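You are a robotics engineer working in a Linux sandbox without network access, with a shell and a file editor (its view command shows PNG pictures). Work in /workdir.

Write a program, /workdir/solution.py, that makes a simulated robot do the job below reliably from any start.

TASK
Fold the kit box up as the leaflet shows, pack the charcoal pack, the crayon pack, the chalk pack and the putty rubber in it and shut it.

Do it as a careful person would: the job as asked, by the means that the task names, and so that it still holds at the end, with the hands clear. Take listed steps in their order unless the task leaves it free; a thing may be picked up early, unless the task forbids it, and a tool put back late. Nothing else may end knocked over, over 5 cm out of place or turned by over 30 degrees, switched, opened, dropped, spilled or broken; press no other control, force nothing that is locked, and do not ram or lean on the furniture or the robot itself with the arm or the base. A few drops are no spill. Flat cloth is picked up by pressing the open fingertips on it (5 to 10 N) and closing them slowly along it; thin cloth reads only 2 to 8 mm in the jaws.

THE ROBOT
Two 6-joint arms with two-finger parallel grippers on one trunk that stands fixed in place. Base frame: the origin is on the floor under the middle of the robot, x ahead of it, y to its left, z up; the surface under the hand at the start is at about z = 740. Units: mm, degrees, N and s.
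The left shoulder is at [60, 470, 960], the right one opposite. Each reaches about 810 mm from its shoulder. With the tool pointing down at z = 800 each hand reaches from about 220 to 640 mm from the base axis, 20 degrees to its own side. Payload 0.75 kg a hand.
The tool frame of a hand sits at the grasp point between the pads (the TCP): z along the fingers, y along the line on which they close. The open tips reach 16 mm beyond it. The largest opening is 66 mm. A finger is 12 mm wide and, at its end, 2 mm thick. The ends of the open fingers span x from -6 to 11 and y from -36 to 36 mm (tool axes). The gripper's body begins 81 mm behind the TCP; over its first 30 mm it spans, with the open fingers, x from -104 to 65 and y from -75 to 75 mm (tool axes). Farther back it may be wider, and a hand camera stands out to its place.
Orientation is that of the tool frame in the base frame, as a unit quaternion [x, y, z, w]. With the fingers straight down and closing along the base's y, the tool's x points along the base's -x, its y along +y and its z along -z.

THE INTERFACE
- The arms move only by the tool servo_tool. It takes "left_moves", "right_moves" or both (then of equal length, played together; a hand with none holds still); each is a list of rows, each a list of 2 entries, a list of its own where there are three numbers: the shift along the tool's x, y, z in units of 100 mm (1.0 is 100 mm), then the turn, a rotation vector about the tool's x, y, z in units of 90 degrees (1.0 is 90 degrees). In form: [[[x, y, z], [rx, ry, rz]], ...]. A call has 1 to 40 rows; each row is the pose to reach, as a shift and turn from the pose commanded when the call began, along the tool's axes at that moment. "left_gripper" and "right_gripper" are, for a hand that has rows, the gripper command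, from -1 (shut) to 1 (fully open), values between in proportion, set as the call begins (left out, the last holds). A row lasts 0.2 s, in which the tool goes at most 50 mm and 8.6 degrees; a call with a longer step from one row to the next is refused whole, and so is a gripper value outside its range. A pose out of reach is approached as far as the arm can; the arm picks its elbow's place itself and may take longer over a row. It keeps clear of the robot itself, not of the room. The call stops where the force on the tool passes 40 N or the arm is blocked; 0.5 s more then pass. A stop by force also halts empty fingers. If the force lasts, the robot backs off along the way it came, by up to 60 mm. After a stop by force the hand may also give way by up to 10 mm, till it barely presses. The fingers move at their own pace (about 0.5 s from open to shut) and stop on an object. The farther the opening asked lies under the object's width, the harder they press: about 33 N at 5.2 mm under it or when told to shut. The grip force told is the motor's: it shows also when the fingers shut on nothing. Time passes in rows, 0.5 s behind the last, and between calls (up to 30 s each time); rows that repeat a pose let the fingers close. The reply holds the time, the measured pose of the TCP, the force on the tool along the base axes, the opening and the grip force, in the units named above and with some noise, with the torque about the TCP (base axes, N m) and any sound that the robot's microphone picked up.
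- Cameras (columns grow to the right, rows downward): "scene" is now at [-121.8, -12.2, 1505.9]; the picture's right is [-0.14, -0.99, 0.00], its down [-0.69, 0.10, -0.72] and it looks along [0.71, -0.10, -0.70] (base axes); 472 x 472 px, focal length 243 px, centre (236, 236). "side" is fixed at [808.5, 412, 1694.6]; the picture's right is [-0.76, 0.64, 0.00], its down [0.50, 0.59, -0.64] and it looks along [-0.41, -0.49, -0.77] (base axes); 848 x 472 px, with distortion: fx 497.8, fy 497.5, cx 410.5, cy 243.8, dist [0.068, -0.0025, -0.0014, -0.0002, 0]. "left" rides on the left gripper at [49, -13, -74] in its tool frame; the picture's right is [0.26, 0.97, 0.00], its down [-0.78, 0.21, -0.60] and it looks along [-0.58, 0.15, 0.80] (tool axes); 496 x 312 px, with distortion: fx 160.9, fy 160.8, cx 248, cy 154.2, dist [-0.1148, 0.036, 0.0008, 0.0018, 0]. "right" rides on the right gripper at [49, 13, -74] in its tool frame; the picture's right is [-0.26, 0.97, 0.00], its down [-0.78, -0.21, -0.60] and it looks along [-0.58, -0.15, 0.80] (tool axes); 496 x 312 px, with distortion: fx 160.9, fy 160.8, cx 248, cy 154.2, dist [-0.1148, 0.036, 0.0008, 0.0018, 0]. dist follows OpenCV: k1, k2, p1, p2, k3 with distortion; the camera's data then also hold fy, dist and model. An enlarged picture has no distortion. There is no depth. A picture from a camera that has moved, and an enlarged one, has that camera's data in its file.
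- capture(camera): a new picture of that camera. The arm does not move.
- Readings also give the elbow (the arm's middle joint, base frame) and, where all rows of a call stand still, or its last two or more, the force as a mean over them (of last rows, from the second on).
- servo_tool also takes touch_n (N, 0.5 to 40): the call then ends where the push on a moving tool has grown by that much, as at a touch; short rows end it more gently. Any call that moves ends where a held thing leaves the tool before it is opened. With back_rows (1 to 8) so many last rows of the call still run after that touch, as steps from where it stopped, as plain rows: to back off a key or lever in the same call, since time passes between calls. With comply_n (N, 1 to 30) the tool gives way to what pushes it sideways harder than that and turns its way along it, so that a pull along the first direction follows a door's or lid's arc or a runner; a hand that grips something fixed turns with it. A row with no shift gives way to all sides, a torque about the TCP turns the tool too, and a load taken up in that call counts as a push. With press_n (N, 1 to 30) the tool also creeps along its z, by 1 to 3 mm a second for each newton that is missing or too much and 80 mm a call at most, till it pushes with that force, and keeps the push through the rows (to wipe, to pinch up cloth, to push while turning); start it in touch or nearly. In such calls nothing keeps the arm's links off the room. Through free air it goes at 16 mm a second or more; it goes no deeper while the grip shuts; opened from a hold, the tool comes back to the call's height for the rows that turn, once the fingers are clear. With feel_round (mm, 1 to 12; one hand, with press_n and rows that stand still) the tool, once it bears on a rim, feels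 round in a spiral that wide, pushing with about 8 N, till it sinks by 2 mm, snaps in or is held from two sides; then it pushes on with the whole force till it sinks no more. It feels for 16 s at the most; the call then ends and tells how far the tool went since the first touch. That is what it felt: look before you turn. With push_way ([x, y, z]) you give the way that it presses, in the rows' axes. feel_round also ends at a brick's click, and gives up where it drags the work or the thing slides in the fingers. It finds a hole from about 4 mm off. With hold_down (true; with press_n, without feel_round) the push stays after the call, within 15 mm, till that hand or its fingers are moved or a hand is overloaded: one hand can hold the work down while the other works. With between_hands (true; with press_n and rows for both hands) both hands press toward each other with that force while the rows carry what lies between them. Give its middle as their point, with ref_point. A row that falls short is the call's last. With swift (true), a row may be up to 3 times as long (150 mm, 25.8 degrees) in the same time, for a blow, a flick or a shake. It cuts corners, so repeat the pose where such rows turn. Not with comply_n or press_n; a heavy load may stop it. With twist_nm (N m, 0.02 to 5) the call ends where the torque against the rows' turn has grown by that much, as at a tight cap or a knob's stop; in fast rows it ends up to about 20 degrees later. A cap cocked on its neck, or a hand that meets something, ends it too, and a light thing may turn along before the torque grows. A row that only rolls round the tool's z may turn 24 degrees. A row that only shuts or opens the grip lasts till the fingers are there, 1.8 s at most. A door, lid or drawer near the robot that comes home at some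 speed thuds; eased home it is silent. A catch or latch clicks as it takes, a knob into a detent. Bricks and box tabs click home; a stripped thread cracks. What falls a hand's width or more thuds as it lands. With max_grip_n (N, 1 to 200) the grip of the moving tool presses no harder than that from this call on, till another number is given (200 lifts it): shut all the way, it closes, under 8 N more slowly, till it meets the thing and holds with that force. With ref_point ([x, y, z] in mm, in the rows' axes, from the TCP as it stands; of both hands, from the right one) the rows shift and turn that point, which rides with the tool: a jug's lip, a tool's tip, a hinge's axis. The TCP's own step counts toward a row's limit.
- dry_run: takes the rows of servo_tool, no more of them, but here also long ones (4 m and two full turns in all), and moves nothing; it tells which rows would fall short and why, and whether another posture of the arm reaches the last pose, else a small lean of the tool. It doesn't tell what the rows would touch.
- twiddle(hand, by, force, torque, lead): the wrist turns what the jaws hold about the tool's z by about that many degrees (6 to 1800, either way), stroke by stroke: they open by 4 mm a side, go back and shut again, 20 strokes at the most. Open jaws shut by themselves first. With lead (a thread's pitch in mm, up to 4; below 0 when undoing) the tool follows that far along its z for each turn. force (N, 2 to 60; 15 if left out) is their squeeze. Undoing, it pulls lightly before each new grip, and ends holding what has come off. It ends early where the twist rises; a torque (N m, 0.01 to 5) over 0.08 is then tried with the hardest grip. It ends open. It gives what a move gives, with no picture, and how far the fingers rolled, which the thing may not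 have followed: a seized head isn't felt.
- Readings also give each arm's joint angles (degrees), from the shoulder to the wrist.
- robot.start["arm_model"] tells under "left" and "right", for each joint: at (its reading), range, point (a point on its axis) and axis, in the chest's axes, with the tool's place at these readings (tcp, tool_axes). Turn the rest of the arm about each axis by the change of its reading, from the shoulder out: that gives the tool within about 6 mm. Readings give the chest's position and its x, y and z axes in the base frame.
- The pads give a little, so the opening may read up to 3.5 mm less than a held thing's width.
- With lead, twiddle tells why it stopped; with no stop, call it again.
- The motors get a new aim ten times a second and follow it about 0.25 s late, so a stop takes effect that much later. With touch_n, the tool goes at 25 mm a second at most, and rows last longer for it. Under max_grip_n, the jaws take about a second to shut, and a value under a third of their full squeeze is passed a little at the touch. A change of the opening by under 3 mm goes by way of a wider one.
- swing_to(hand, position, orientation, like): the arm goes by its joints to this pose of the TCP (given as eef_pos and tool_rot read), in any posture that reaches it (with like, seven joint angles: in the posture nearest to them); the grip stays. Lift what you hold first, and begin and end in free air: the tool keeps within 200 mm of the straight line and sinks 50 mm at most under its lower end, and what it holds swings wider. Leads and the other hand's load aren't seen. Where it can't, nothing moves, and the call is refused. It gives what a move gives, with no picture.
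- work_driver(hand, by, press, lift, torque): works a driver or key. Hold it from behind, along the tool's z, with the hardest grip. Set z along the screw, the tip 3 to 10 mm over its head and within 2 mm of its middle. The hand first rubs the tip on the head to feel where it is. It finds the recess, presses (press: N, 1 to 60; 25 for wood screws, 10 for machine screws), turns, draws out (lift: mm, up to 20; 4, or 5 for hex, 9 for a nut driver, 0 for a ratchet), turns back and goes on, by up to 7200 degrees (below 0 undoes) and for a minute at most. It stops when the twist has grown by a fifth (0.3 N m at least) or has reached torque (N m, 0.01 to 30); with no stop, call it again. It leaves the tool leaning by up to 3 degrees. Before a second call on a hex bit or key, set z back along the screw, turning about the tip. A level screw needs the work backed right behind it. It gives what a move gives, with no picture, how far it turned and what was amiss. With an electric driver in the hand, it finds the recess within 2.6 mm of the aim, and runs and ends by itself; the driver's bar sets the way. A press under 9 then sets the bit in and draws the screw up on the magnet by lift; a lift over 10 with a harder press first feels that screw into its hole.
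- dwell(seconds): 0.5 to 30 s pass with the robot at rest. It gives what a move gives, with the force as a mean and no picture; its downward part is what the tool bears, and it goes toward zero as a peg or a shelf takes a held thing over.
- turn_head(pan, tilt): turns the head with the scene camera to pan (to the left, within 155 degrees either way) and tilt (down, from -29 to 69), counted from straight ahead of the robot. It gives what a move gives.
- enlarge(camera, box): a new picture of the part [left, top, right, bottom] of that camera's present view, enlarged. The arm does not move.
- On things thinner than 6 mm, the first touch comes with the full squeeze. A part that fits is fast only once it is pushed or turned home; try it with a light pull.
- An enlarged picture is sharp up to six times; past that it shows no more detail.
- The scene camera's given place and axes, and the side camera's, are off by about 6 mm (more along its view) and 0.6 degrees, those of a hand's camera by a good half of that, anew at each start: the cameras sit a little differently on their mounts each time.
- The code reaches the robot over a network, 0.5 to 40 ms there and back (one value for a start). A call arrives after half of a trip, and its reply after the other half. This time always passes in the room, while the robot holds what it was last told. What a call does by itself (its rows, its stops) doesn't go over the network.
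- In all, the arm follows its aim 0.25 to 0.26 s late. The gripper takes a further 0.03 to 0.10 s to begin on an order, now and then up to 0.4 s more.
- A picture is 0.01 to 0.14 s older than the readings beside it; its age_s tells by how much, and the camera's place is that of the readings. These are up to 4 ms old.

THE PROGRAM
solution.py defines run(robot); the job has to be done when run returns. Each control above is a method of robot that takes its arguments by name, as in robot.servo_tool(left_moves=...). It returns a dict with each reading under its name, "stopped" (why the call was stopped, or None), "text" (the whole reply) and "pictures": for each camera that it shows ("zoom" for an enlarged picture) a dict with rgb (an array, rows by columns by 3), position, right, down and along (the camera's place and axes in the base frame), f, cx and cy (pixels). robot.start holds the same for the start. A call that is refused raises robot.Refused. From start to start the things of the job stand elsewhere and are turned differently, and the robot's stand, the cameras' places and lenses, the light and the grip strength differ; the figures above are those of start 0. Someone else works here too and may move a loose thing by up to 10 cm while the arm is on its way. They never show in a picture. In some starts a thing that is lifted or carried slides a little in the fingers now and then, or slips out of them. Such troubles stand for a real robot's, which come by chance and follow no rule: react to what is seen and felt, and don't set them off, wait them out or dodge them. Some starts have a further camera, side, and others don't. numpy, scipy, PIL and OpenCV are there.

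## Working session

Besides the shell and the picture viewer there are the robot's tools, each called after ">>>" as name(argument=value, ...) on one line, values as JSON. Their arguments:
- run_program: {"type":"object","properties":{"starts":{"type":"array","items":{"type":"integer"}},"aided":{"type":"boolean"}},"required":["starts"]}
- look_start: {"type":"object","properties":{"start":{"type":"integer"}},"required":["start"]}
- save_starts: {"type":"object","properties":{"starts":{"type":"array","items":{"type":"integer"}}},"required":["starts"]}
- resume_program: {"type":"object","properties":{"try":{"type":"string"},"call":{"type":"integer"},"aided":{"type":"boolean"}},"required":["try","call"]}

Start 0 reads:
t: 0.0
left_eef_pos: [354.1, 8.7, 970.8]
left_tool_rot: [0.0, 1.0, 0.006, -0.004]
left_ft_force: [0.2, 0.7, -0.5]
left_moment: [0.02, -0.02, 0.0]
left_width: 65.8
left_grasp_force: 0.1
left_joint angles: [57.5, 44.4, 0.0, 38.3, 0.1, 98.1, 57.4]
left_elbow: [194.2, 255.8, 1129.9]
right_eef_pos: [412.2, -379.2, 1051.1]
right_tool_rot: [-0.001, 1.0, -0.003, -0.004]
right_ft_force: [-0.3, 0.0, 0.7]
right_moment: [0.01, -0.03, 0.02]
right_width: 66.1
right_grasp_force: 0.1
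right_joint angles: [14.5, 1.2, 0.0, 90.2, -0.1, 89.2, 14.4]
right_elbow: [123.3, -456.5, 1258.8]
chest position: [-0.0, 0.2, 960.1]
chest axes: [[1.0, 0.0, 0.0], [0.0, 1.0, 0.0], [0.0, 0.0, 1.0]]
head pan, tilt: [-8.2, 44.3]
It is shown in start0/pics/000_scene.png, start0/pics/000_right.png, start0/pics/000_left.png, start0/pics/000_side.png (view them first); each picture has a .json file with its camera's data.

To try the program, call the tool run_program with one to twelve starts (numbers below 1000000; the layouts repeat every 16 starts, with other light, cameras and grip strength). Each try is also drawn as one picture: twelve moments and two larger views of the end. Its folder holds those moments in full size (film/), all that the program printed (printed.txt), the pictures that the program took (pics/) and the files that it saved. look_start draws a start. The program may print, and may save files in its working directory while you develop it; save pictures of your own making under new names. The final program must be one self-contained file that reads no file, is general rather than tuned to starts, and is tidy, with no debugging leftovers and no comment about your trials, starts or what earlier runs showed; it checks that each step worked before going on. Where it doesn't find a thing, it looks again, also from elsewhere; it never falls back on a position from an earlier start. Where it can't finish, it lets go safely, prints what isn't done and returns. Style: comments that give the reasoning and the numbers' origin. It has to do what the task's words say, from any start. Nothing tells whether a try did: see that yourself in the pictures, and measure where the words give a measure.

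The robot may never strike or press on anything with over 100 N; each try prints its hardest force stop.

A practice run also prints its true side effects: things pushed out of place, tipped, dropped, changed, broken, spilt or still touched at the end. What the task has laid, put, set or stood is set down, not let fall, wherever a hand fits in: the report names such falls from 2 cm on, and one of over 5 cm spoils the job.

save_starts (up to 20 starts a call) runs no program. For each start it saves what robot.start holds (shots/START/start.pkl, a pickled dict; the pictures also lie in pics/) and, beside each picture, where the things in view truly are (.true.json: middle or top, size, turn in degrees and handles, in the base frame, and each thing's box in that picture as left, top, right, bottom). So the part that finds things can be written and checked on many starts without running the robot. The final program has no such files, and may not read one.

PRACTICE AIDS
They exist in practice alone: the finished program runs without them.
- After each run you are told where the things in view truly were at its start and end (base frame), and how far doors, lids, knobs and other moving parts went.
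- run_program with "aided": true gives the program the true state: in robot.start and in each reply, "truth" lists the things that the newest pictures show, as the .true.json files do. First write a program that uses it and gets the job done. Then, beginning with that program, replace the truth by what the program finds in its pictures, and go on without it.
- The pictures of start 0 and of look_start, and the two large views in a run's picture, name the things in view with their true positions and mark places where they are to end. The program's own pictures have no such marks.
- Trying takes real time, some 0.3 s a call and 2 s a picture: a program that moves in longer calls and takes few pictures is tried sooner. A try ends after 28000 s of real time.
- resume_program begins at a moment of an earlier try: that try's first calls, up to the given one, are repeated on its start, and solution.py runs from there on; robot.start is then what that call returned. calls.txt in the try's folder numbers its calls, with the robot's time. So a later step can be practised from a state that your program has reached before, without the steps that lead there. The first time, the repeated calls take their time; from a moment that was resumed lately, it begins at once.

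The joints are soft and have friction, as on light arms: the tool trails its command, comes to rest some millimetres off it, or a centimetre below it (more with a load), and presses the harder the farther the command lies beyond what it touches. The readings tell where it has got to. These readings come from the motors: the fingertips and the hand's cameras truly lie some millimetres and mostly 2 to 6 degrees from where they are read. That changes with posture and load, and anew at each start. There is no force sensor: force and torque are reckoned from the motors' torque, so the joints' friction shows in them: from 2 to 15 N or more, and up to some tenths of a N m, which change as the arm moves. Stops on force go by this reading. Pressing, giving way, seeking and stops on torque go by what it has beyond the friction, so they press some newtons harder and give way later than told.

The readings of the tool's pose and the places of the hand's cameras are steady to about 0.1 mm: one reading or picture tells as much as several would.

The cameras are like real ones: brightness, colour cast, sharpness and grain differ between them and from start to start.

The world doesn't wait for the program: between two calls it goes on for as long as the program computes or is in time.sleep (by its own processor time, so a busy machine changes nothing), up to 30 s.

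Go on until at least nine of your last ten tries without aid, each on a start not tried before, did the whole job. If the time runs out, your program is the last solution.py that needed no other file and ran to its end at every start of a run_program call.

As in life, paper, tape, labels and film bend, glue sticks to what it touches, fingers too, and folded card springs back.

```bash
cd /workdir; ls -laR . | head -50; cat start0/pics/*.json; nproc; free -g
```

```text
.:
total 16
drwxr-xr-x  4 agent agent 4096 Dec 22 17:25 .
drwxr-xr-x 22 root  root  4096 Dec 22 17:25 ..
drwxr-xr-x  2 agent agent 4096 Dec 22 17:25 pics
drwxr-xr-x  3 agent agent 4096 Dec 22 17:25 start0

./pics:
total 8
drwxr-xr-x 2 agent agent 4096 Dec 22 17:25 .
drwxr-xr-x 4 agent agent 4096 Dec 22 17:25 ..

./start0:
total 12
drwxr-xr-x 3 agent agent 4096 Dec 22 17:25 .
drwxr-xr-x 4 agent agent 4096 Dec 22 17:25 ..
drwxr-xr-x 2 agent agent 4096 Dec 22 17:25 pics

./start0/pics:
total 1188
drwxr-xr-x 2 agent agent   4096 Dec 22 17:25 .
drwxr-xr-x 3 agent agent   4096 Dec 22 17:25 ..
-rw-r--r-- 1 agent agent    270 Jan  1  1970 000_left.json
-rw-r--r-- 1 agent agent 210546 Jan  1  1970 000_left.png
-rw-r--r-- 1 agent agent    275 Jan  1  1970 000_right.json
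-rw-r--r-- 1 agent agent 195681 Jan  1  1970 000_right.png
-rw-r--r-- 1 agent agent    197 Jan  1  1970 000_scene.json
-rw-r--r-- 1 agent agent 270659 Jan  1  1970 000_scene.png
-rw-r--r-- 1 agent agent    275 Jan  1  1970 000_side.json
-rw-r--r-- 1 agent agent 503875 Jan  1  1970 000_side.png
{"position": [305.9, -4.3, 1045.7], "right": [-0.2538, 0.9672, 0.013], "down": [0.782, 0.1973, 0.5913], "along": [0.5693, 0.1602, -0.8064], "f": 160.9, "cx": 248.0, "cy": 154.2, "fy": 160.8, "dist": [-0.1148, 0.036, 0.0008, 0.0018, 0], "model": "radial", "age_s": 0.026}{"position": [364.7, -366.0, 1126.1], "right": [0.2567, 0.9665, -0.0081], "down": [0.782, -0.2027, 0.5894], "along": [0.5679, -0.1576, -0.8078], "f": 160.9, "cx": 248.0, "cy": 154.2, "fy": 160.8, "dist": [-0.1148, 0.036, 0.0008, 0.0018, 0], "model": "radial", "age_s": 0.049}{"position": [-121.8, -12.2, 1505.9], "right": [-0.1426, -0.9898, 0.0], "down": [-0.6914, 0.0996, -0.7155], "along": [0.7082, -0.102, -0.6986], "f": 242.6, "cx": 236.0, "cy": 236.0, "age_s": 0.038}{"position": [808.5, 412.0, 1694.6], "right": [-0.7647, 0.6444, 0.0], "down": [0.4956, 0.5881, -0.6391], "along": [-0.4119, -0.4888, -0.7691], "f": 497.8, "cx": 410.5, "cy": 243.8, "fy": 497.5, "dist": [0.068, -0.0025, -0.0014, -0.0002, 0], "model": "radial", "age_s": 0.031}2
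               total        used        free      shared  buff/cache   available
Mem:               3           0           3           0           0           3
Swap:              0           0           0
```

View /workdir/start0/pics/000_scene.png

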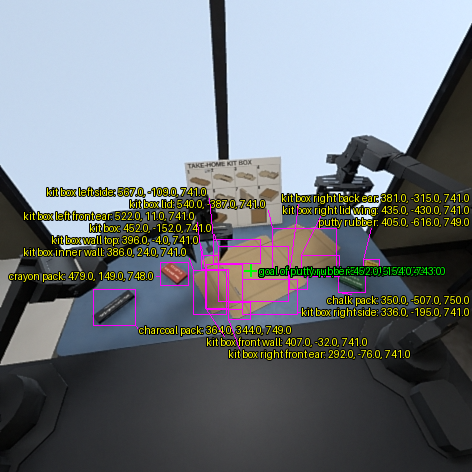

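View /workdir/start0/pics/000_side.png

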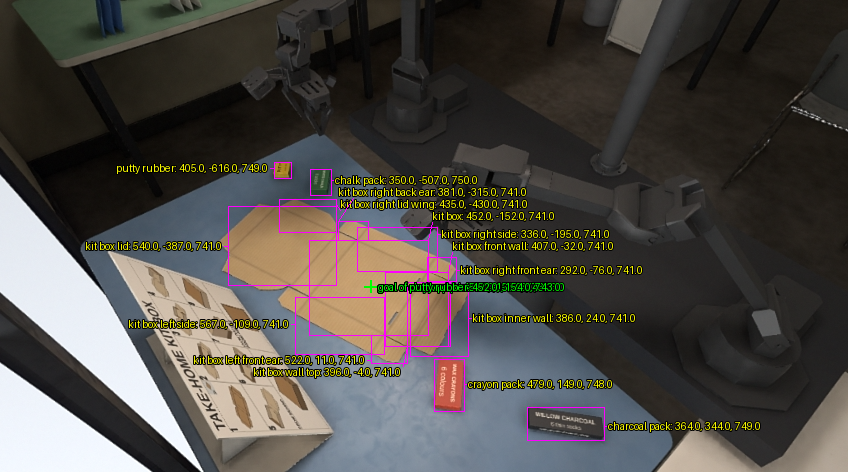

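View /workdir/start0/pics/000_left.png

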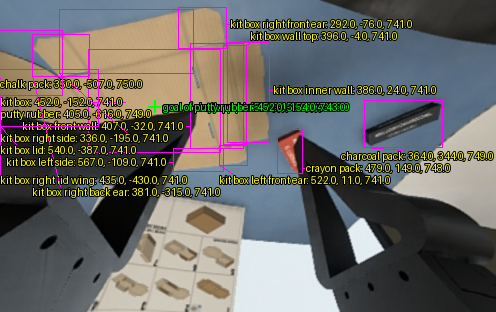

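View /workdir/start0/pics/000_right.png

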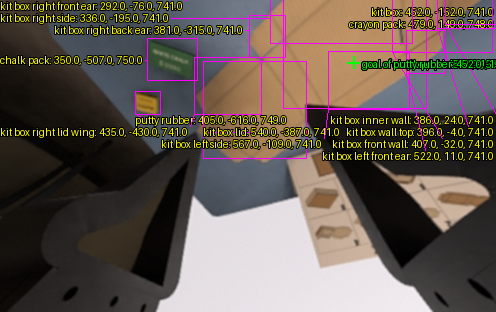

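>>> save_starts(starts=[0,1,2,3,4,5,6,7,8,9,10,11,12,13,14,15])

```text
shots/0: start.pkl, pics/000_scene.true.json, pics/000_right.true.json, pics/000_left.true.json, pics/000_side.true.json
shots/1: start.pkl, pics/000_scene.true.json, pics/000_right.true.json, pics/000_left.true.json, pics/000_side.true.json
shots/2: start.pkl, pics/000_scene.true.json, pics/000_right.true.json, pics/000_left.true.json, pics/000_side.true.json
shots/3: start.pkl, pics/000_scene.true.json, pics/000_right.true.json, pics/000_left.true.json, pics/000_side.true.json
shots/4: start.pkl, pics/000_scene.true.json, pics/000_right.true.json, pics/000_left.true.json, pics/000_side.true.json
shots/5: start.pkl, pics/000_scene.true.json, pics/000_right.true.json, pics/000_left.true.json, pics/000_side.true.json
shots/6: start.pkl, pics/000_scene.true.json, pics/000_right.true.json, pics/000_left.true.json, pics/000_side.true.json
shots/7: start.pkl, pics/000_scene.true.json, pics/000_right.true.json, pics/000_left.true.json, pics/000_side.true.json
shots/8: start.pkl, pics/000_scene.true.json, pics/000_right.true.json, pics/000_left.true.json, pics/000_side.true.json
shots/9: start.pkl, pics/000_scene.true.json, pics/000_right.true.json, pics/000_left.true.json, pics/000_side.true.json
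shots/10: start.pkl, pics/000_scene.true.json, pics/000_right.true.json, pics/000_left.true.json, pics/000_side.true.json
shots/11: start.pkl, pics/000_scene.true.json, pics/000_right.true.json, pics/000_left.true.json, pics/000_side.true.json
shots/12: start.pkl, pics/000_scene.true.json, pics/000_right.true.json, pics/000_left.true.json, pics/000_side.true.json
shots/13: start.pkl, pics/000_scene.true.json, pics/000_right.true.json, pics/000_left.true.json, pics/000_side.true.json
shots/14: start.pkl, pics/000_scene.true.json, pics/000_right.true.json, pics/000_left.true.json, pics/000_side.true.json
shots/15: start.pkl, pics/000_scene.true.json, pics/000_right.true.json, pics/000_left.true.json, pics/000_side.true.json
```

```bash
cd /workdir; ls shots/0 shots/0/pics; python3 -c "
import json
d=json.load(open('shots/0/pics/000_side.true.json'))
print(type(d))
for t in (d if isinstance(d,list) else d.items()): print(t)
"; python3 -c "
import pickle
d=pickle.load(open('shots/0/start.pkl','rb'))
for k,v in d.items():
    if k=='pictures': print({c:list(p.keys()) for c,p in v.items()})
    else: print(k,v)
"; python3 --version; pip list 2>/dev/null
```

```text
shots/0:
pics
start.pkl

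shots/0/pics:
000_left.json
000_left.png
000_left.true.json
000_right.json
000_right.png
000_right.true.json
000_scene.json
000_scene.png
000_scene.true.json
000_side.json
000_side.png
000_side.true.json
<class 'dict'>
('time_s', 0.0)
('things', [{'name': 'kit box', 'centre': [452.0, -152.0, 741.0], 'size': [193.0, 203.0, 3.0], 'yaw': -159.0, 'tilt': 0, 'foot_top_z': [740.0, 743.0], 'box': [309, 240, 428, 335]}, {'name': 'charcoal pack', 'centre': [364.0, 344.0, 749.0], 'size': [135.0, 36.0, 18.0], 'yaw': 132.0, 'tilt': 0, 'foot_top_z': [740.0, 758.0], 'box': [527, 407, 604, 440]}, {'name': 'kit box inside', 'top': [452.0, -154.0, 743.0], 'size': [166.0, 166.0], 'yaw': -159.0}, {'name': 'crayon pack', 'centre': [479.0, 149.0, 748.0], 'size': [98.0, 52.0, 17.0], 'yaw': 43.0, 'tilt': 0, 'foot_top_z': [740.0, 757.0], 'box': [434, 359, 464, 411]}, {'name': 'chalk pack', 'centre': [350.0, -507.0, 750.0], 'size': [86.0, 44.0, 20.0], 'yaw': 50.0, 'tilt': 0, 'foot_top_z': [740.0, 760.0], 'box': [310, 169, 331, 195]}, {'name': 'putty rubber', 'centre': [405.0, -616.0, 749.0], 'size': [46.0, 40.0, 18.0], 'yaw': -128.0, 'tilt': 0, 'foot_top_z': [740.0, 758.0], 'box': [274, 162, 291, 178]}, {'name': 'kit box inner wall', 'centre': [386.0, 24.0, 741.0], 'handles': [[380.0, 41.0, 741.0]], 'moves': 'turns', 'axis': [0.94, 0.35, 0.0], 'pivot': [395.0, -1.0, 741.0], 'now': 0.0, 'shut_open': [90.0, 0.0], 'box': [410, 284, 468, 356]}, {'name': 'kit box wall top', 'centre': [396.0, -4.0, 741.0], 'moves': 'turns', 'axis': [0.94, 0.35, 0.0], 'pivot': [398.0, -7.0, 741.0], 'now': -0.0, 'shut_open': [90.0, 0.0], 'box': [407, 282, 450, 346]}, {'name': 'kit box front wall', 'centre': [407.0, -32.0, 741.0], 'moves': 'turns', 'axis': [0.94, 0.35, 0.0], 'pivot': [416.0, -57.0, 741.0], 'now': -0.0, 'shut_open':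 [90.0, 0.0], 'box': [385, 272, 448, 346]}, {'name': 'kit box right front ear', 'centre': [292.0, -76.0, 741.0], 'handles': [[288.0, -53.0, 741.0]], 'moves': 'turns', 'axis': [0.94, 0.35, 0.0], 'pivot': [301.0, -103.0, 741.0], 'now': -0.0, 'shut_open': [90.0, 0.0], 'box': [427, 257, 456, 281]}, {'name': 'kit box left front ear', 'centre': [522.0, 11.0, 741.0], 'handles': [[504.0, 28.0, 741.0]], 'moves': 'turns', 'axis': [0.94, 0.35, 0.0], 'pivot': [533.0, -17.0, 741.0], 'now': -0.0, 'shut_open': [90.0, 0.0], 'box': [371, 335, 407, 363]}, {'name': 'kit box right side', 'centre': [336.0, -195.0, 741.0], 'moves': 'turns', 'axis': [-0.35, 0.94, 0.0], 'pivot': [361.0, -186.0, 741.0], 'now': 0.0, 'shut_open': [90.0, 0.0], 'box': [357, 227, 437, 271]}, {'name': 'kit box right lid wing', 'centre': [435.0, -430.0, 741.0], 'handles': [[424.0, -447.0, 741.0]], 'moves': 'turns', 'axis': [-0.35, 0.94, 0.0], 'pivot': [454.0, -420.0, 741.0], 'now': 0.0, 'shut_open': [90.0, 0.0], 'box': [279, 199, 336, 232]}, {'name': 'kit box right back ear', 'centre': [381.0, -315.0, 741.0], 'handles': [[393.0, -334.0, 741.0]], 'moves': 'turns', 'axis': [-0.94, -0.35, 0.0], 'pivot': [370.0, -287.0, 741.0], 'now': 0.0, 'shut_open': [90.0, 0.0], 'box': [338, 221, 368, 240]}, {'name': 'kit box lid', 'centre': [540.0, -387.0, 741.0], 'moves': 'turns', 'axis': [-0.94, -0.35, 0.0], 'pivot': [506.0, -297.0, 741.0], 'now': 0.0, 'shut_open': [90.0, 0.0], 'box': [228, 206, 336, 285]}, {'name': 'kit box left side', 'centre': [567.0, -109.0, 741.0], 'moves': 'turns', 'axis': [0.35, -0.94, 0.0], 'pivot': [542.0, -118.0, 741.0], 'now': 0.0, 'shut_open': [90.0, 0.0], 'box': [295, 297, 384, 354]}])
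stopped None
text t: 0.0
left_eef_pos: [354.1, 8.7, 970.8]
left_tool_rot: [0.0, 1.0, 0.006, -0.004]
left_ft_force: [0.2, 0.7, -0.5]
left_moment: [0.02, -0.02, 0.0]
left_width: 65.8
left_grasp_force: 0.1
left_joint angles: [57.5, 44.4, 0.0, 38.3, 0.1, 98.1, 57.4]
left_elbow: [194.2, 255.8, 1129.9]
right_eef_pos: [412.2, -379.2, 1051.1]
right_tool_rot: [-0.001, 1.0, -0.003, -0.004]
right_ft_force: [-0.3, 0.0, 0.7]
right_moment: [0.01, -0.03, 0.02]
right_width: 66.1
right_grasp_force: 0.1
right_joint angles: [14.5, 1.2, 0.0, 90.2, -0.1, 89.2, 14.4]
right_elbow: [123.3, -456.5, 1258.8]
chest position: [-0.0, 0.2, 960.1]
chest axes: [[1.0, 0.0, 0.0], [0.0, 1.0, 0.0], [0.0, 0.0, 1.0]]
head pan, tilt: [-8.2, 44.3]
t 0.0
left_eef_pos [354.1, 8.7, 970.8]
left_tool_rot [0.0, 1.0, 0.006, -0.004]
left_ft_force [0.2, 0.7, -0.5]
left_moment [0.02, -0.02, 0.0]
left_width 65.8
left_grasp_force 0.1
left_joint angles [57.5, 44.4, 0.0, 38.3, 0.1, 98.1, 57.4]
left_elbow [194.2, 255.8, 1129.9]
right_eef_pos [412.2, -379.2, 1051.1]
right_tool_rot [-0.001, 1.0, -0.003, -0.004]
right_ft_force [-0.3, 0.0, 0.7]
right_moment [0.01, -0.03, 0.02]
right_width 66.1
right_grasp_force 0.1
right_joint angles [14.5, 1.2, 0.0, 90.2, -0.1, 89.2, 14.4]
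right_elbow [123.3, -456.5, 1258.8]
chest position [-0.0, 0.2, 960.1]
chest axes [[1.0, 0.0, 0.0], [0.0, 1.0, 0.0], [0.0, 0.0, 1.0]]
head pan, tilt [-8.2, 44.3]
{'scene': ['position', 'right', 'down', 'along', 'f', 'cx', 'cy', 'age_s', 'rgb'], 'right': ['position', 'right', 'down', 'along', 'f', 'cx', 'cy', 'fy', 'dist', 'model', 'age_s', 'rgb'], 'left': ['position', 'right', 'down', 'along', 'f', 'cx', 'cy', 'fy', 'dist', 'model', 'age_s', 'rgb'], 'side': ['position', 'right', 'down', 'along', 'f', 'cx', 'cy', 'fy', 'dist', 'model', 'age_s', 'rgb']}
arm_model {'left': {'at': [57.47, 44.41, 0.0, 38.28, 0.07, 98.13, 57.4], 'range': [[-175.0, 175.0], [-104.0, 70.0], [0.0, 0.0], [2.0, 178.0], [-175.0, 175.0], [-105.0, 126.0], [-175.0, 175.0]], 'point': [[60.0, 470.0, -48.1], [60.0, 470.0, 0.0], [60.0, 470.0, 0.0], [195.8, 257.1, 172.6], [302.4, 89.9, 198.1], [355.8, 6.3, 210.8], [354.8, 7.5, 106.1]], 'axis': [[0.0, 0.0, -1.0], [0.8431, 0.5377, 0.0], [0.0, 0.0, 0.0], [0.8431, 0.5377, 0.0], [-0.5333, 0.8363, -0.1273], [0.8432, 0.5376, -0.0012], [0.0087, -0.0115, 0.9999]], 'slides': [False, False, False, False, False, False, False], 'tcp': [354.1, 8.5, 11.1], 'tool_axes': [[-1.0, 0.0006, 0.0079], [0.0007, 0.9999, 0.0115], [-0.0079, 0.0115, -0.9999]]}, 'right': {'at': [14.52, 1.23, 0.0, 90.23, -0.12, 89.18, 14.42], 'range': [[-175.0, 175.0], [-104.0, 70.0], [0.0, 0.0], [2.0, 178.0], [-175.0, 175.0], [-105.0, 126.0], [-175.0, 175.0]], 'point': [[60.0, -470.0, -48.0], [60.0, -470.0, 0.0], [60.0, -470.0, 0.0], [123.9, -453.5, 298.7], [317.4, -403.3, 293.6], [414.2, -378.2, 291.0], [413.1, -378.7, 186.3]], 'axis': [[0.0, 0.0, 1.0], [-0.2508, 0.968, 0.0], [0.0, 0.0, 0.0], [-0.2508, 0.968, 0.0], [0.9677, 0.2507, -0.0254], [-0.2508, 0.968, -0.0021], [-0.0102, -0.0048, -0.9999]], 'slides':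 [False, False, False, False, False, False, False], 'tcp': [412.2, -379.2, 91.3], 'tool_axes': [[-1.0, -0.001, 0.0094], [-0.0011, 1.0, -0.0048], [-0.0094, -0.0048, -0.9999]]}}
Python 3.13.15
```

```bash
cd /workdir; python3 -c "
import json,glob
for s in range(16):
    T={}
    cams=[]
    for f in sorted(glob.glob(f'shots/{s}/pics/*.true.json')):
        cams.append(f.split('_')[-1][:-10])
        for t in json.load(open(f))['things']: T[t['name']]=t
    b=T['kit box']
    print(s,b['centre'],b['size'],b['yaw'],T.get('kit box inside',{}).get('size'),len(cams))
    print('    ',[(n.split()[0],t['centre'],t['size'],t['yaw']) for n,t in T.items() if not n.startswith('kit')])
    if s<2: print([n for n in T])
"; python3 -c "
import numpy, scipy, cv2, PIL; print(numpy.__version__, scipy.__version__, cv2.__version__, PIL.__version__)
import importlib
for m in ['mujoco','matplotlib','skimage','torch','sklearn','numba']:
    try: importlib.import_module(m); print(m,'ok')
    except Exception as e: print(m,'no')"; which gcc g++ cc
```

```text
0 [452.0, -152.0, 741.0] [193.0, 203.0, 3.0] -159.0 [166.0, 166.0] 4
     [('charcoal', [364.0, 344.0, 749.0], [135.0, 36.0, 18.0], 132.0), ('crayon', [479.0, 149.0, 748.0], [98.0, 52.0, 17.0], 43.0), ('chalk', [350.0, -507.0, 750.0], [86.0, 44.0, 20.0], 50.0), ('putty', [405.0, -616.0, 749.0], [46.0, 40.0, 18.0], -128.0)]
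['kit box', 'charcoal pack', 'kit box inside', 'crayon pack', 'chalk pack', 'putty rubber', 'kit box inner wall', 'kit box wall top', 'kit box front wall', 'kit box right front ear', 'kit box left front ear', 'kit box right side', 'kit box right lid wing', 'kit box right back ear', 'kit box lid', 'kit box left side']
1 [429.0, 60.0, 741.0] [193.0, 203.0, 3.0] 165.0 [166.0, 166.0] 4
     [('charcoal', [541.0, 477.0, 749.0], [135.0, 36.0, 18.0], 56.0), ('crayon', [349.0, 317.0, 748.0], [98.0, 52.0, 17.0], 73.0), ('chalk', [408.0, -410.0, 750.0], [86.0, 44.0, 20.0], -133.0), ('putty', [597.0, -128.0, 749.0], [46.0, 40.0, 18.0], -60.0)]
['kit box', 'charcoal pack', 'kit box inside', 'crayon pack', 'chalk pack', 'putty rubber', 'kit box back wall', 'kit box right back ear', 'kit box lid', 'kit box right lid wing', 'kit box right side', 'kit box left back ear', 'kit box left lid wing', 'kit box left side', 'kit box right front ear', 'kit box lid flap']
2 [378.0, 162.0, 741.0] [193.0, 203.0, 3.0] 173.0 [166.0, 166.0] 4
     [('charcoal', [260.0, 472.0, 749.0], [135.0, 36.0, 18.0], -53.0), ('crayon', [495.0, 480.0, 748.0], [98.0, 52.0, 17.0], 158.0), ('chalk', [435.0, -280.0, 750.0], [86.0, 44.0, 20.0], 89.0), ('putty', [557.0, -20.0, 749.0], [46.0, 40.0, 18.0], 165.0)]
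3 [463.0, 29.0, 741.0] [193.0, 203.0, 3.0] 12.0 [166.0, 166.0] 4
     [('charcoal', [487.0, 541.0, 749.0], [135.0, 36.0, 18.0], -103.0), ('crayon', [621.0, 513.0, 748.0], [98.0, 52.0, 17.0], 96.0), ('chalk', [477.0, -360.0, 750.0], [86.0, 44.0, 20.0], 108.0), ('putty', [284.0, -278.0, 749.0], [46.0, 40.0, 18.0], 82.0)]
4 [412.0, 35.0, 741.0] [193.0, 203.0, 3.0] -165.0 [166.0, 166.0] 4
     [('charcoal', [512.0, 430.0, 749.0], [135.0, 36.0, 18.0], -65.0), ('crayon', [650.0, 365.0, 748.0], [98.0, 52.0, 17.0], 138.0), ('chalk', [631.0, -557.0, 750.0], [86.0, 44.0, 20.0], 45.0), ('putty', [500.0, -499.0, 749.0], [46.0, 40.0, 18.0], 42.0)]
5 [416.0, 188.0, 741.0] [193.0, 203.0, 3.0] 151.0 [166.0, 166.0] 4
     [('charcoal', [418.0, 579.0, 749.0], [135.0, 36.0, 18.0], 127.0), ('crayon', [333.0, 430.0, 748.0], [98.0, 52.0, 17.0], -155.0), ('chalk', [442.0, -405.0, 750.0], [86.0, 44.0, 20.0], -169.0), ('putty', [395.0, -217.0, 749.0], [46.0, 40.0, 18.0], -33.0)]
6 [377.0, 61.0, 741.0] [193.0, 203.0, 3.0] 176.0 [166.0, 166.0] 4
     [('charcoal', [265.0, 505.0, 749.0], [135.0, 36.0, 18.0], 141.0), ('crayon', [601.0, 361.0, 748.0], [98.0, 52.0, 17.0], -72.0), ('chalk', [523.0, -375.0, 750.0], [86.0, 44.0, 20.0], -121.0), ('putty', [437.0, -392.0, 749.0], [46.0, 40.0, 18.0], -117.0)]
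7 [398.0, 74.0, 741.0] [193.0, 203.0, 3.0] 174.0 [166.0, 166.0] 4
     [('charcoal', [249.0, 456.0, 749.0], [135.0, 36.0, 18.0], -74.0), ('crayon', [678.0, 278.0, 748.0], [98.0, 52.0, 17.0], -144.0), ('chalk', [302.0, -467.0, 750.0], [86.0, 44.0, 20.0], 17.0), ('putty', [252.0, -346.0, 749.0], [46.0, 40.0, 18.0], -3.0)]
8 [393.0, 0.0, 741.0] [193.0, 203.0, 3.0] -160.0 [166.0, 166.0] 4
     [('charcoal', [400.0, 347.0, 749.0], [135.0, 36.0, 18.0], 90.0), ('crayon', [542.0, 307.0, 748.0], [98.0, 52.0, 17.0], 141.0), ('chalk', [425.0, -513.0, 750.0], [86.0, 44.0, 20.0], 53.0), ('putty', [280.0, -447.0, 749.0], [46.0, 40.0, 18.0], 94.0)]
9 [380.0, -148.0, 741.0] [193.0, 203.0, 3.0] 170.0 [166.0, 166.0] 4
     [('charcoal', [292.0, 291.0, 749.0], [135.0, 36.0, 18.0], 125.0), ('crayon', [406.0, 206.0, 748.0], [98.0, 52.0, 17.0], 108.0), ('chalk', [541.0, -398.0, 750.0], [86.0, 44.0, 20.0], 122.0), ('putty', [538.0, -517.0, 749.0], [46.0, 40.0, 18.0], 169.0)]
10 [420.0, 89.0, 741.0] [193.0, 203.0, 3.0] 162.0 [166.0, 166.0] 4
     [('charcoal', [320.0, 415.0, 749.0], [135.0, 36.0, 18.0], 95.0), ('crayon', [467.0, 417.0, 748.0], [98.0, 52.0, 17.0], 105.0), ('chalk', [437.0, -372.0, 750.0], [86.0, 44.0, 20.0], -15.0), ('putty', [661.0, -302.0, 749.0], [46.0, 40.0, 18.0], 65.0)]
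11 [368.0, 75.0, 741.0] [193.0, 203.0, 3.0] 173.0 [166.0, 166.0] 4
     [('charcoal', [419.0, 408.0, 749.0], [135.0, 36.0, 18.0], -75.0), ('crayon', [590.0, 366.0, 748.0], [98.0, 52.0, 17.0], 27.0), ('chalk', [543.0, -333.0, 750.0], [86.0, 44.0, 20.0], -97.0), ('putty', [280.0, -411.0, 749.0], [46.0, 40.0, 18.0], 144.0)]
12 [316.0, 138.0, 741.0] [193.0, 203.0, 3.0] -172.0 [166.0, 166.0] 4
     [('charcoal', [310.0, 456.0, 749.0], [135.0, 36.0, 18.0], 72.0), ('crayon', [545.0, 149.0, 748.0], [98.0, 52.0, 17.0], -88.0), ('chalk', [290.0, -330.0, 750.0], [86.0, 44.0, 20.0], 137.0), ('putty', [321.0, -476.0, 749.0], [46.0, 40.0, 18.0], 137.0)]
13 [373.0, -8.0, 741.0] [193.0, 203.0, 3.0] -167.0 [166.0, 166.0] 4
     [('charcoal', [252.0, 289.0, 749.0], [135.0, 36.0, 18.0], 139.0), ('crayon', [540.0, 289.0, 748.0], [98.0, 52.0, 17.0], -119.0), ('chalk', [427.0, -540.0, 750.0], [86.0, 44.0, 20.0], 140.0), ('putty', [222.0, -330.0, 749.0], [46.0, 40.0, 18.0], -21.0)]
14 [289.0, 89.0, 741.0] [193.0, 203.0, 3.0] -172.0 [166.0, 166.0] 4
     [('charcoal', [420.0, 333.0, 749.0], [135.0, 36.0, 18.0], 113.0), ('crayon', [588.0, 266.0, 748.0], [98.0, 52.0, 17.0], 69.0), ('chalk', [471.0, -418.0, 750.0], [86.0, 44.0, 20.0], -138.0), ('putty', [308.0, -384.0, 749.0], [46.0, 40.0, 18.0], 37.0)]
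15 [326.0, 1.0, 741.0] [193.0, 203.0, 3.0] -157.0 [166.0, 166.0] 4
     [('charcoal', [565.0, 436.0, 749.0], [135.0, 36.0, 18.0], 178.0), ('crayon', [408.0, 352.0, 748.0], [98.0, 52.0, 17.0], -4.0), ('chalk', [343.0, -496.0, 750.0], [86.0, 44.0, 20.0], -168.0), ('putty', [572.0, -407.0, 749.0], [46.0, 40.0, 18.0], 71.0)]
2.3.5 1.16.1 4.12.0 12.3.0
mujoco ok
matplotlib no
skimage no
torch no
sklearn no
numba nowhich: no gcc in (/usr/local/sbin:/usr/local/bin:/usr/sbin:/usr/bin:/sbin:/bin)
which: no g++ in (/usr/local/sbin:/usr/local/bin:/usr/sbin:/usr/bin:/sbin:/bin)
which: no cc in (/usr/local/sbin:/usr/local/bin:/usr/sbin:/usr/bin:/sbin:/bin)
```

```bash
cd /workdir; python3 -c "
from PIL import Image
W=Image.new('RGB',(4*424,4*236))
for s in range(16):
    im=Image.open(f'shots/{s}/pics/000_scene.png').crop((24,120,448,356))
    W.paste(im,((s%4)*424,(s//4)*236))
W.save('pics/all_scene.png')
"
```

```text
(no output)
```

View /workdir/pics/all_scene.png

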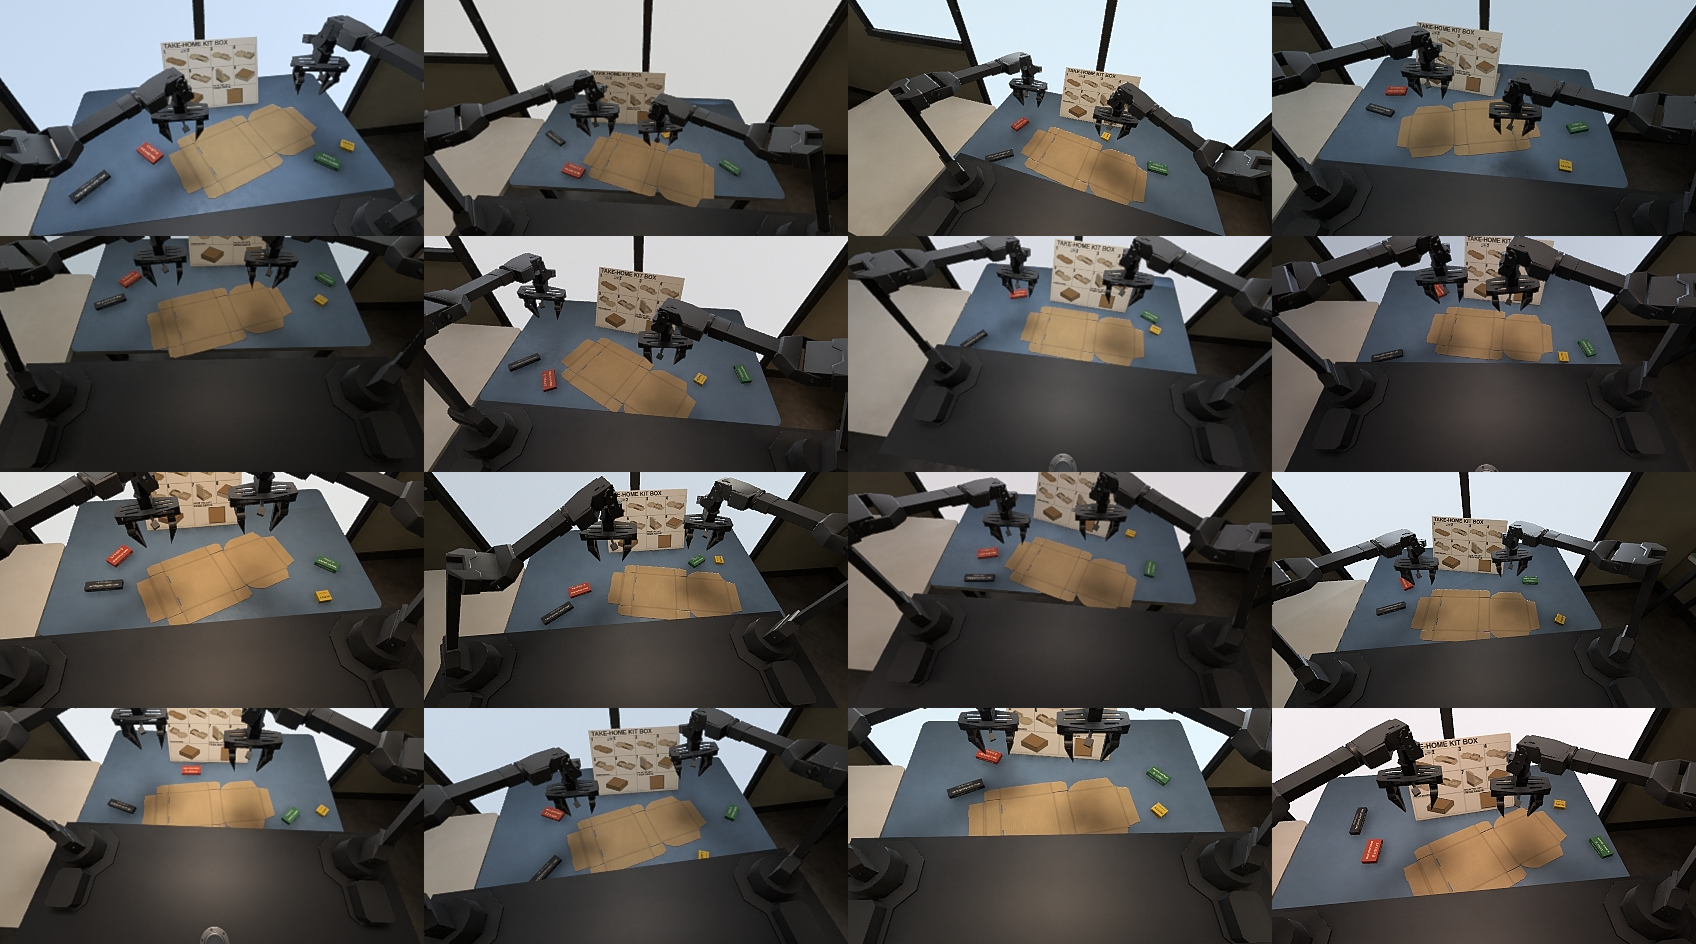

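```bash
cd /workdir; cat > solution.py <<'EOF'
import numpy as np
def run(robot):
    r = robot.servo_tool(left_moves=[[[0, 0.4*i, 0],[0,0,0]] for i in range(1,10)])
    print(r['text'])
    r = robot.enlarge(camera='scene', box=[180,150,290,230])
    print(r['text']); print({k:v for k,v in r['pictures']['zoom'].items() if k!='rgb'}, r['pictures']['zoom']['rgb'].shape)
    r = robot.enlarge(camera='scene', box=[183,155,235,228])
    r = robot.enlarge(camera='scene', box=[233,155,285,228])
    r = robot.enlarge(camera='side', box=[215,185,475,375])
    print({k:v for k,v in r['pictures']['zoom'].items() if k!='rgb'}, r['pictures']['zoom']['rgb'].shape)
    r = robot.enlarge(camera='side', box=[340,250,475,370])
    r = robot.enlarge(camera='side', box=[215,190,365,310])
    r = robot.enlarge(camera='scene', box=[185,215,345,325])
    print(list(r.keys()))
    print([a for a in dir(robot) if not a.startswith('_')])
EOF
```

```text
(no output)
```

>>> run_program(starts=[0], aided=true)

```text
start 0: the program ran to its end; ended at 3 s after 8 calls; force stops 0; side effects: none; picture: runs/002_start0/film.png
truly, at the start (base frame, mm): kit box middle [452.0, -152.0, 741.0], turned -159.0 degrees; charcoal pack middle [364.0, 344.0, 749.0], turned 132.0 degrees; kit box inside top [452.0, -154.0, 743.0], turned -159.0 degrees; crayon pack middle [479.0, 149.0, 748.0], turned 43.0 degrees; chalk pack middle [350.0, -507.0, 750.0], turned 50.0 degrees; putty rubber middle [405.0, -616.0, 749.0], turned -128.0 degrees; kit box inner wall middle [386.0, 24.0, 741.0], turned to 0.0 degrees (shut 90.0, open 0.0); kit box wall top middle [396.0, -4.0, 741.0], turned to -0.0 degrees (shut 90.0, open 0.0); kit box front wall middle [407.0, -32.0, 741.0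], turned to -0.0 degrees (shut 90.0, open 0.0); kit box right front ear middle [292.0, -76.0, 741.0], turned to -0.0 degrees (shut 90.0, open 0.0); kit box left front ear middle [522.0, 11.0, 741.0], turned to -0.0 degrees (shut 90.0, open 0.0); kit box right side middle [336.0, -195.0, 741.0], turned to 0.0 degrees (shut 90.0, open 0.0); kit box right lid wing middle [435.0, -430.0, 741.0], turned to 0.0 degrees (shut 90.0, open 0.0); kit box right back ear middle [381.0, -315.0, 741.0], turned to 0.0 degrees (shut 90.0, open 0.0); kit box lid middle [540.0, -387.0, 741.0], turned to 0.0 degrees (shut 90.0, open 0.0); kit box left side middle [567.0, -109.0, 741.0], turned to 0.0 degrees (shut 90.0, open 0.0)
truly, at the end (base frame, mm): kit box middle [452.0, -152.0, 741.0], turned -159.0 degrees; charcoal pack middle [364.0, 344.0, 749.0], turned 132.0 degrees; kit box inside top [452.0, -154.0, 743.0], turned -159.0 degrees; crayon pack middle [479.0, 149.0, 748.0], turned 43.0 degrees; chalk pack middle [350.0, -507.0, 750.0], turned 50.0 degrees; putty rubber middle [405.0, -616.0, 749.0], turned -128.0 degrees; kit box right lid wing middle [435.0, -430.0, 741.0], turned to 0.0 degrees (shut 90.0, open 0.0); kit box right back ear middle [381.0, -315.0, 741.0], turned to 0.0 degrees (shut 90.0, open 0.0); kit box lid middle [540.0, -387.0, 741.0], turned to 0.0 degrees (shut 90.0, open 0.0); kit box back wall middle [497.0, -272.0, 741.0], turned to -0.0 degrees (shut 90.0, open 0.0); kit box right side middle [336.0, -195.0, 741.0], turned to 0.0 degrees (shut 90.0, open 0.0); kit box lid flap middle [581.0, -498.0, 741.0], turned to 0.0 degrees (shut 90.0, open 0.0); kit box left lid wing middle [647.0, -351.0, 741.0], turned to 0.0 degrees (shut 90.0, open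 0.0); kit box left back ear middle [612.0, -228.0, 741.0], turned to 0.0 degrees (shut 90.0, open 0.0); kit box inner wall middle [386.0, 24.0, 741.0], turned to 0.0 degrees (shut 90.0, open 0.0); kit box wall top middle [396.0, -4.0, 741.0], turned to -0.0 degrees (shut 90.0, open 0.0)
truly, parts that move: kit box inner wall turns from 90 (shut) to 0 (open) degrees: 0 at the start, 0 to 0 on the way, 0 at the end; kit box wall top turns from 90 (shut) to 0 (open) degrees: -0 at the start, -0 to -0 on the way, -0 at the end; kit box front wall turns from 90 (shut) to 0 (open) degrees: -0 at the start, -0 to -0 on the way, -0 at the end; kit box right front ear turns from 90 (shut) to 0 (open) degrees: -0 at the start, -0 to -0 on the way, -0 at the end; kit box left front ear turns from 90 (shut) to 0 (open) degrees: -0 at the start, -0 to -0 on the way, -0 at the end; kit box right side turns from 90 (shut) to 0 (open) degrees: 0 at the start, 0 to 0 on the way, 0 at the end; kit box right lid wing turns from 90 (shut) to 0 (open) degrees: 0 at the start, 0 to 0 on the way, 0 at the end; kit box right back ear turns from 90 (shut) to 0 (open) degrees: 0 at the start, 0 to 0 on the way, 0 at the end
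t: 2.4
left_eef_pos: [354.6, 366.8, 970.4]
left_tool_rot: [0.002, 1.0, 0.003, -0.012]
left_ft_force: [7.7, -3.6, 1.5]
left_moment: [0.15, 0.25, 0.02]
left_width: 65.8
left_grasp_force: 0.1
left_joint angles: [19.2, -5.2, 0.0, 113.4, 0.2, 73.2, 19.0]
left_elbow: [90.1, 458.4, 1262.5]
right_eef_pos: [412.2, -379.2, 1051.0]
right_tool_rot: [-0.001, 1.0, -0.003, -0.004]
right_ft_force: [1.7, 0.3, 1.1]
right_moment: [-0.04, 0.16, -0.02]
right_width: 66.1
right_grasp_force: 0.1
right_joint angles: [14.5, 1.2, 0.0, 90.3, -0.1, 89.2, 14.4]
right_elbow: [123.3, -456.5, 1258.8]
left joints allow a turn about the tool's z of: [190.0, -150.0]
chest position: [-0.0, 0.2, 960.1]
chest axes: [[1.0, 0.0, 0.0], [0.0, 1.0, 0.0], [0.0, 0.0, 1.0]]
head pan, tilt: [-8.2, 44.3]
4.29 times; it has an f, cx and cy of its own
{'position': array([-121.8,  -12.2, 1505.9]), 'right': array([-0.1426, -0.9898,  0.    ]), 'down': array([-0.6914,  0.0996, -0.7155]), 'along': array([ 0.7082, -0.102 , -0.6986]), 'f': 1040.8, 'cx': 240.3, 'cy': 433.4, 'age_s': 0.039} (472, 472, 3)
{'position': array([ 808.5,  412. , 1694.6]), 'right': array([-0.7647,  0.6444,  0.    ]), 'down': array([ 0.4956,  0.5881, -0.6391]), 'along': array([-0.4119, -0.4888, -0.7691]), 'f': 1249.8, 'cx': 585.9, 'cy': 147.2, 'age_s': 0.052} (475, 848, 3)
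['stopped', 'text', '2.95 times; it has an f, cx and cy of its own', 'truth', 'pictures']
['Refused', 'start']
```

```bash
cd /workdir; ls runs/002_start0 runs/002_start0/pics; cat runs/002_start0/calls.txt; python3 -c "
from PIL import Image
import glob
f=sorted(glob.glob('runs/002_start0/pics/*zoom*.png'))
W=Image.new('RGB',(944*2,944))
for i in range(2): W.paste(Image.open(f[i+1]).resize((944,944),Image.LANCZOS),(944*i,0))
W.save('pics/leaflet.png'); print(f)
"
```

```text
runs/002_start0:
calls.txt
film
film.png
pics
printed.txt
solution.py

runs/002_start0/pics:
000_left.json
000_left.png
000_right.json
000_right.png
000_scene.json
000_scene.png
000_side.json
000_side.png
002_zoom.json
002_zoom.png
003_zoom.json
003_zoom.png
004_zoom.json
004_zoom.png
005_zoom.json
005_zoom.png
006_zoom.json
006_zoom.png
007_zoom.json
007_zoom.png
008_zoom.json
008_zoom.png
1 2.4 s servo_tool
2 2.4 s enlarge
3 2.5 s enlarge
4 2.5 s enlarge
5 2.5 s enlarge
6 2.6 s enlarge
7 2.6 s enlarge
8 2.7 s enlarge
['runs/002_start0/pics/002_zoom.png', 'runs/002_start0/pics/003_zoom.png', 'runs/002_start0/pics/004_zoom.png', 'runs/002_start0/pics/005_zoom.png', 'runs/002_start0/pics/006_zoom.png', 'runs/002_start0/pics/007_zoom.png', 'runs/002_start0/pics/008_zoom.png']
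```

View /workdir/pics/leaflet.png

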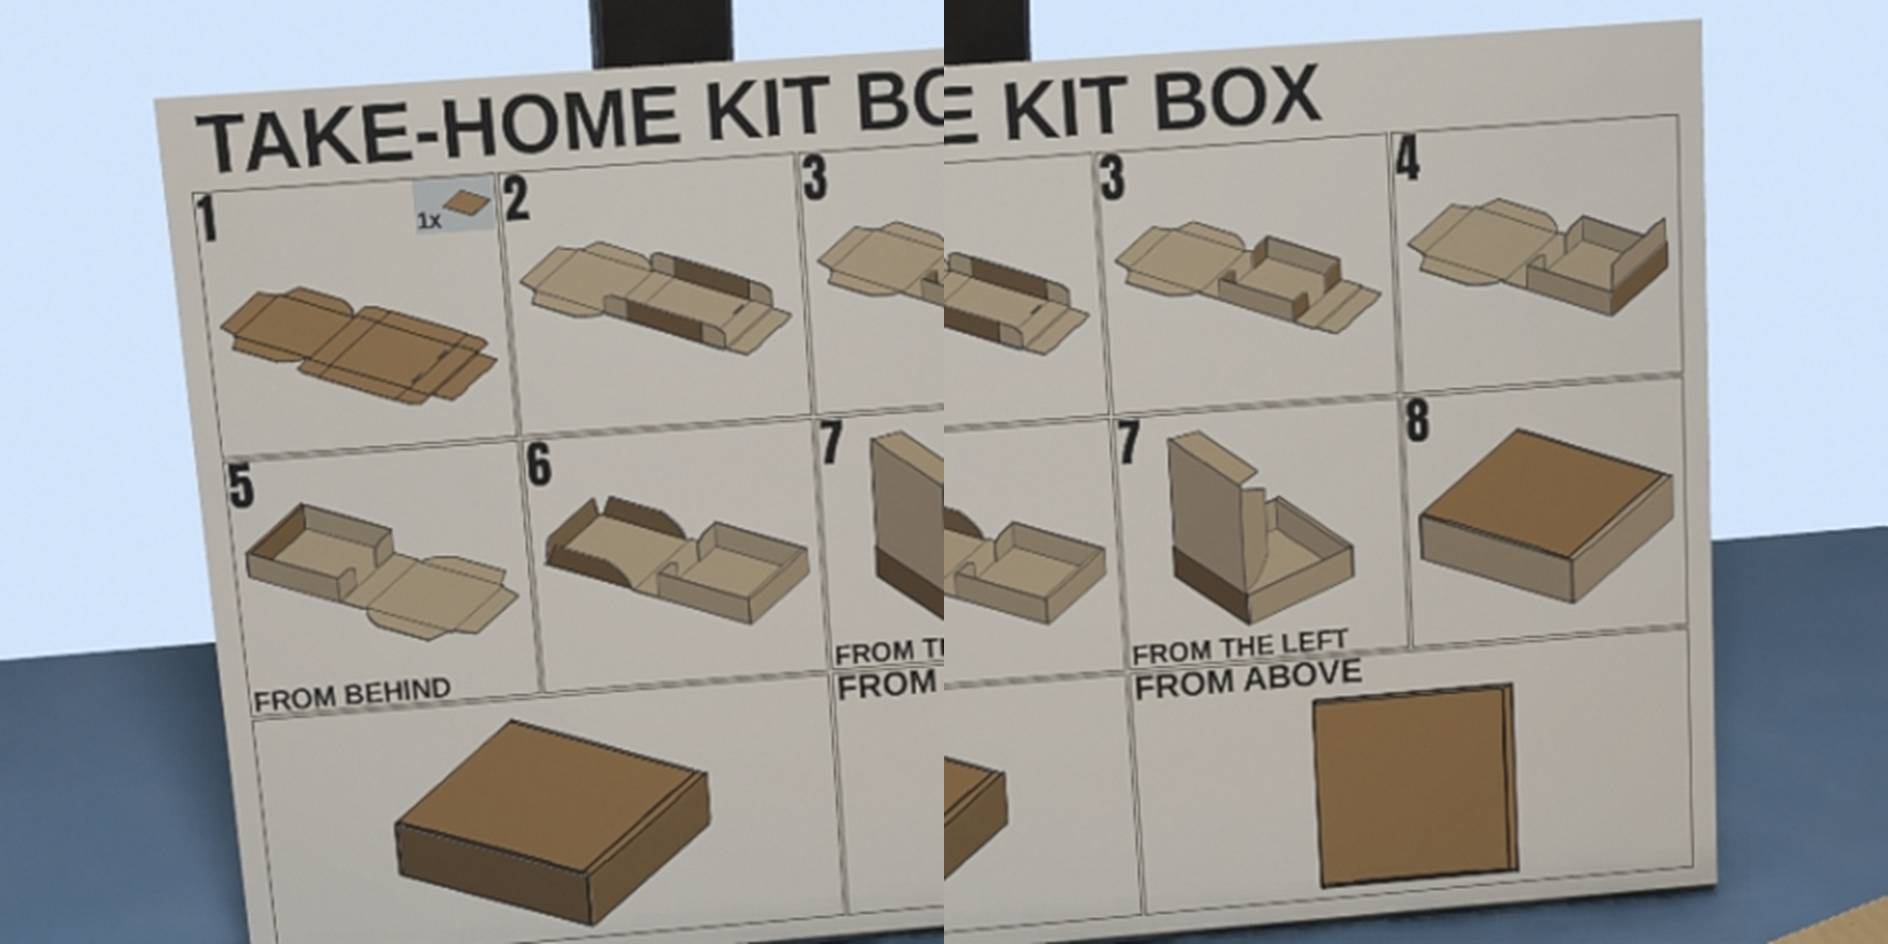

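```bash
cd /workdir; mkdir -p tools; cat > tools/common.py <<'EOF'
import json, numpy as np, cv2, pickle, glob, os
from PIL import Image
def loadpic(path):
    d=json.load(open(path[:-4]+'.json'))
    for k in ('position','right','down','along'): d[k]=np.array(d[k],float)
    d['rgb']=np.array(Image.open(path).convert('RGB'))
    return d
def project(cam,P):
    P=np.asarray(P,float)-cam['position']
    z=P@cam['along']; x=P@cam['right']/z; y=P@cam['down']/z
    if 'dist' in cam and cam['dist'] is not None:
        k1,k2,p1,p2,k3=cam['dist']; r2=x*x+y*y; f=1+k1*r2+k2*r2*r2+k3*r2**3
        x,y=x*f+2*p1*x*y+p2*(r2+2*x*x), y*f+p1*(r2+2*y*y)+2*p2*x*y
    return np.stack([cam['cx']+cam['f']*x, cam['cy']+cam.get('fy',cam['f'])*y],-1)
def ortho(cam,c,yaw,z,xr,yr,res):
    # picture x = box y axis (v), picture y = box x axis (u)
    a=np.radians(yaw); U=np.array([np.cos(a),np.sin(a),0]); V=np.array([-np.sin(a),np.cos(a),0])
    us=np.arange(xr[0],xr[1],res); vs=np.arange(yr[0],yr[1],res)
    P=np.array([c[0],c[1],z])+us[:,None,None]*U+vs[None,:,None]*V
    uv=project(cam,P).astype(np.float32)
    return cv2.remap(cam['rgb'],uv[...,0]-.5,uv[...,1]-.5,cv2.INTER_CUBIC)
EOF
python3 -c "
import sys; sys.path.insert(0,'tools')
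from common import *
ims=[]
for n in (5,8):
    cam=loadpic(f'runs/002_start0/pics/00{n}_zoom.png')
    ims.append(ortho(cam,(452,-152),-159.3,743,(-170,170),(-250,420),0.4))
Image.fromarray(np.vstack(ims)).save('pics/o.png')
"
```

```text
(no output)
```

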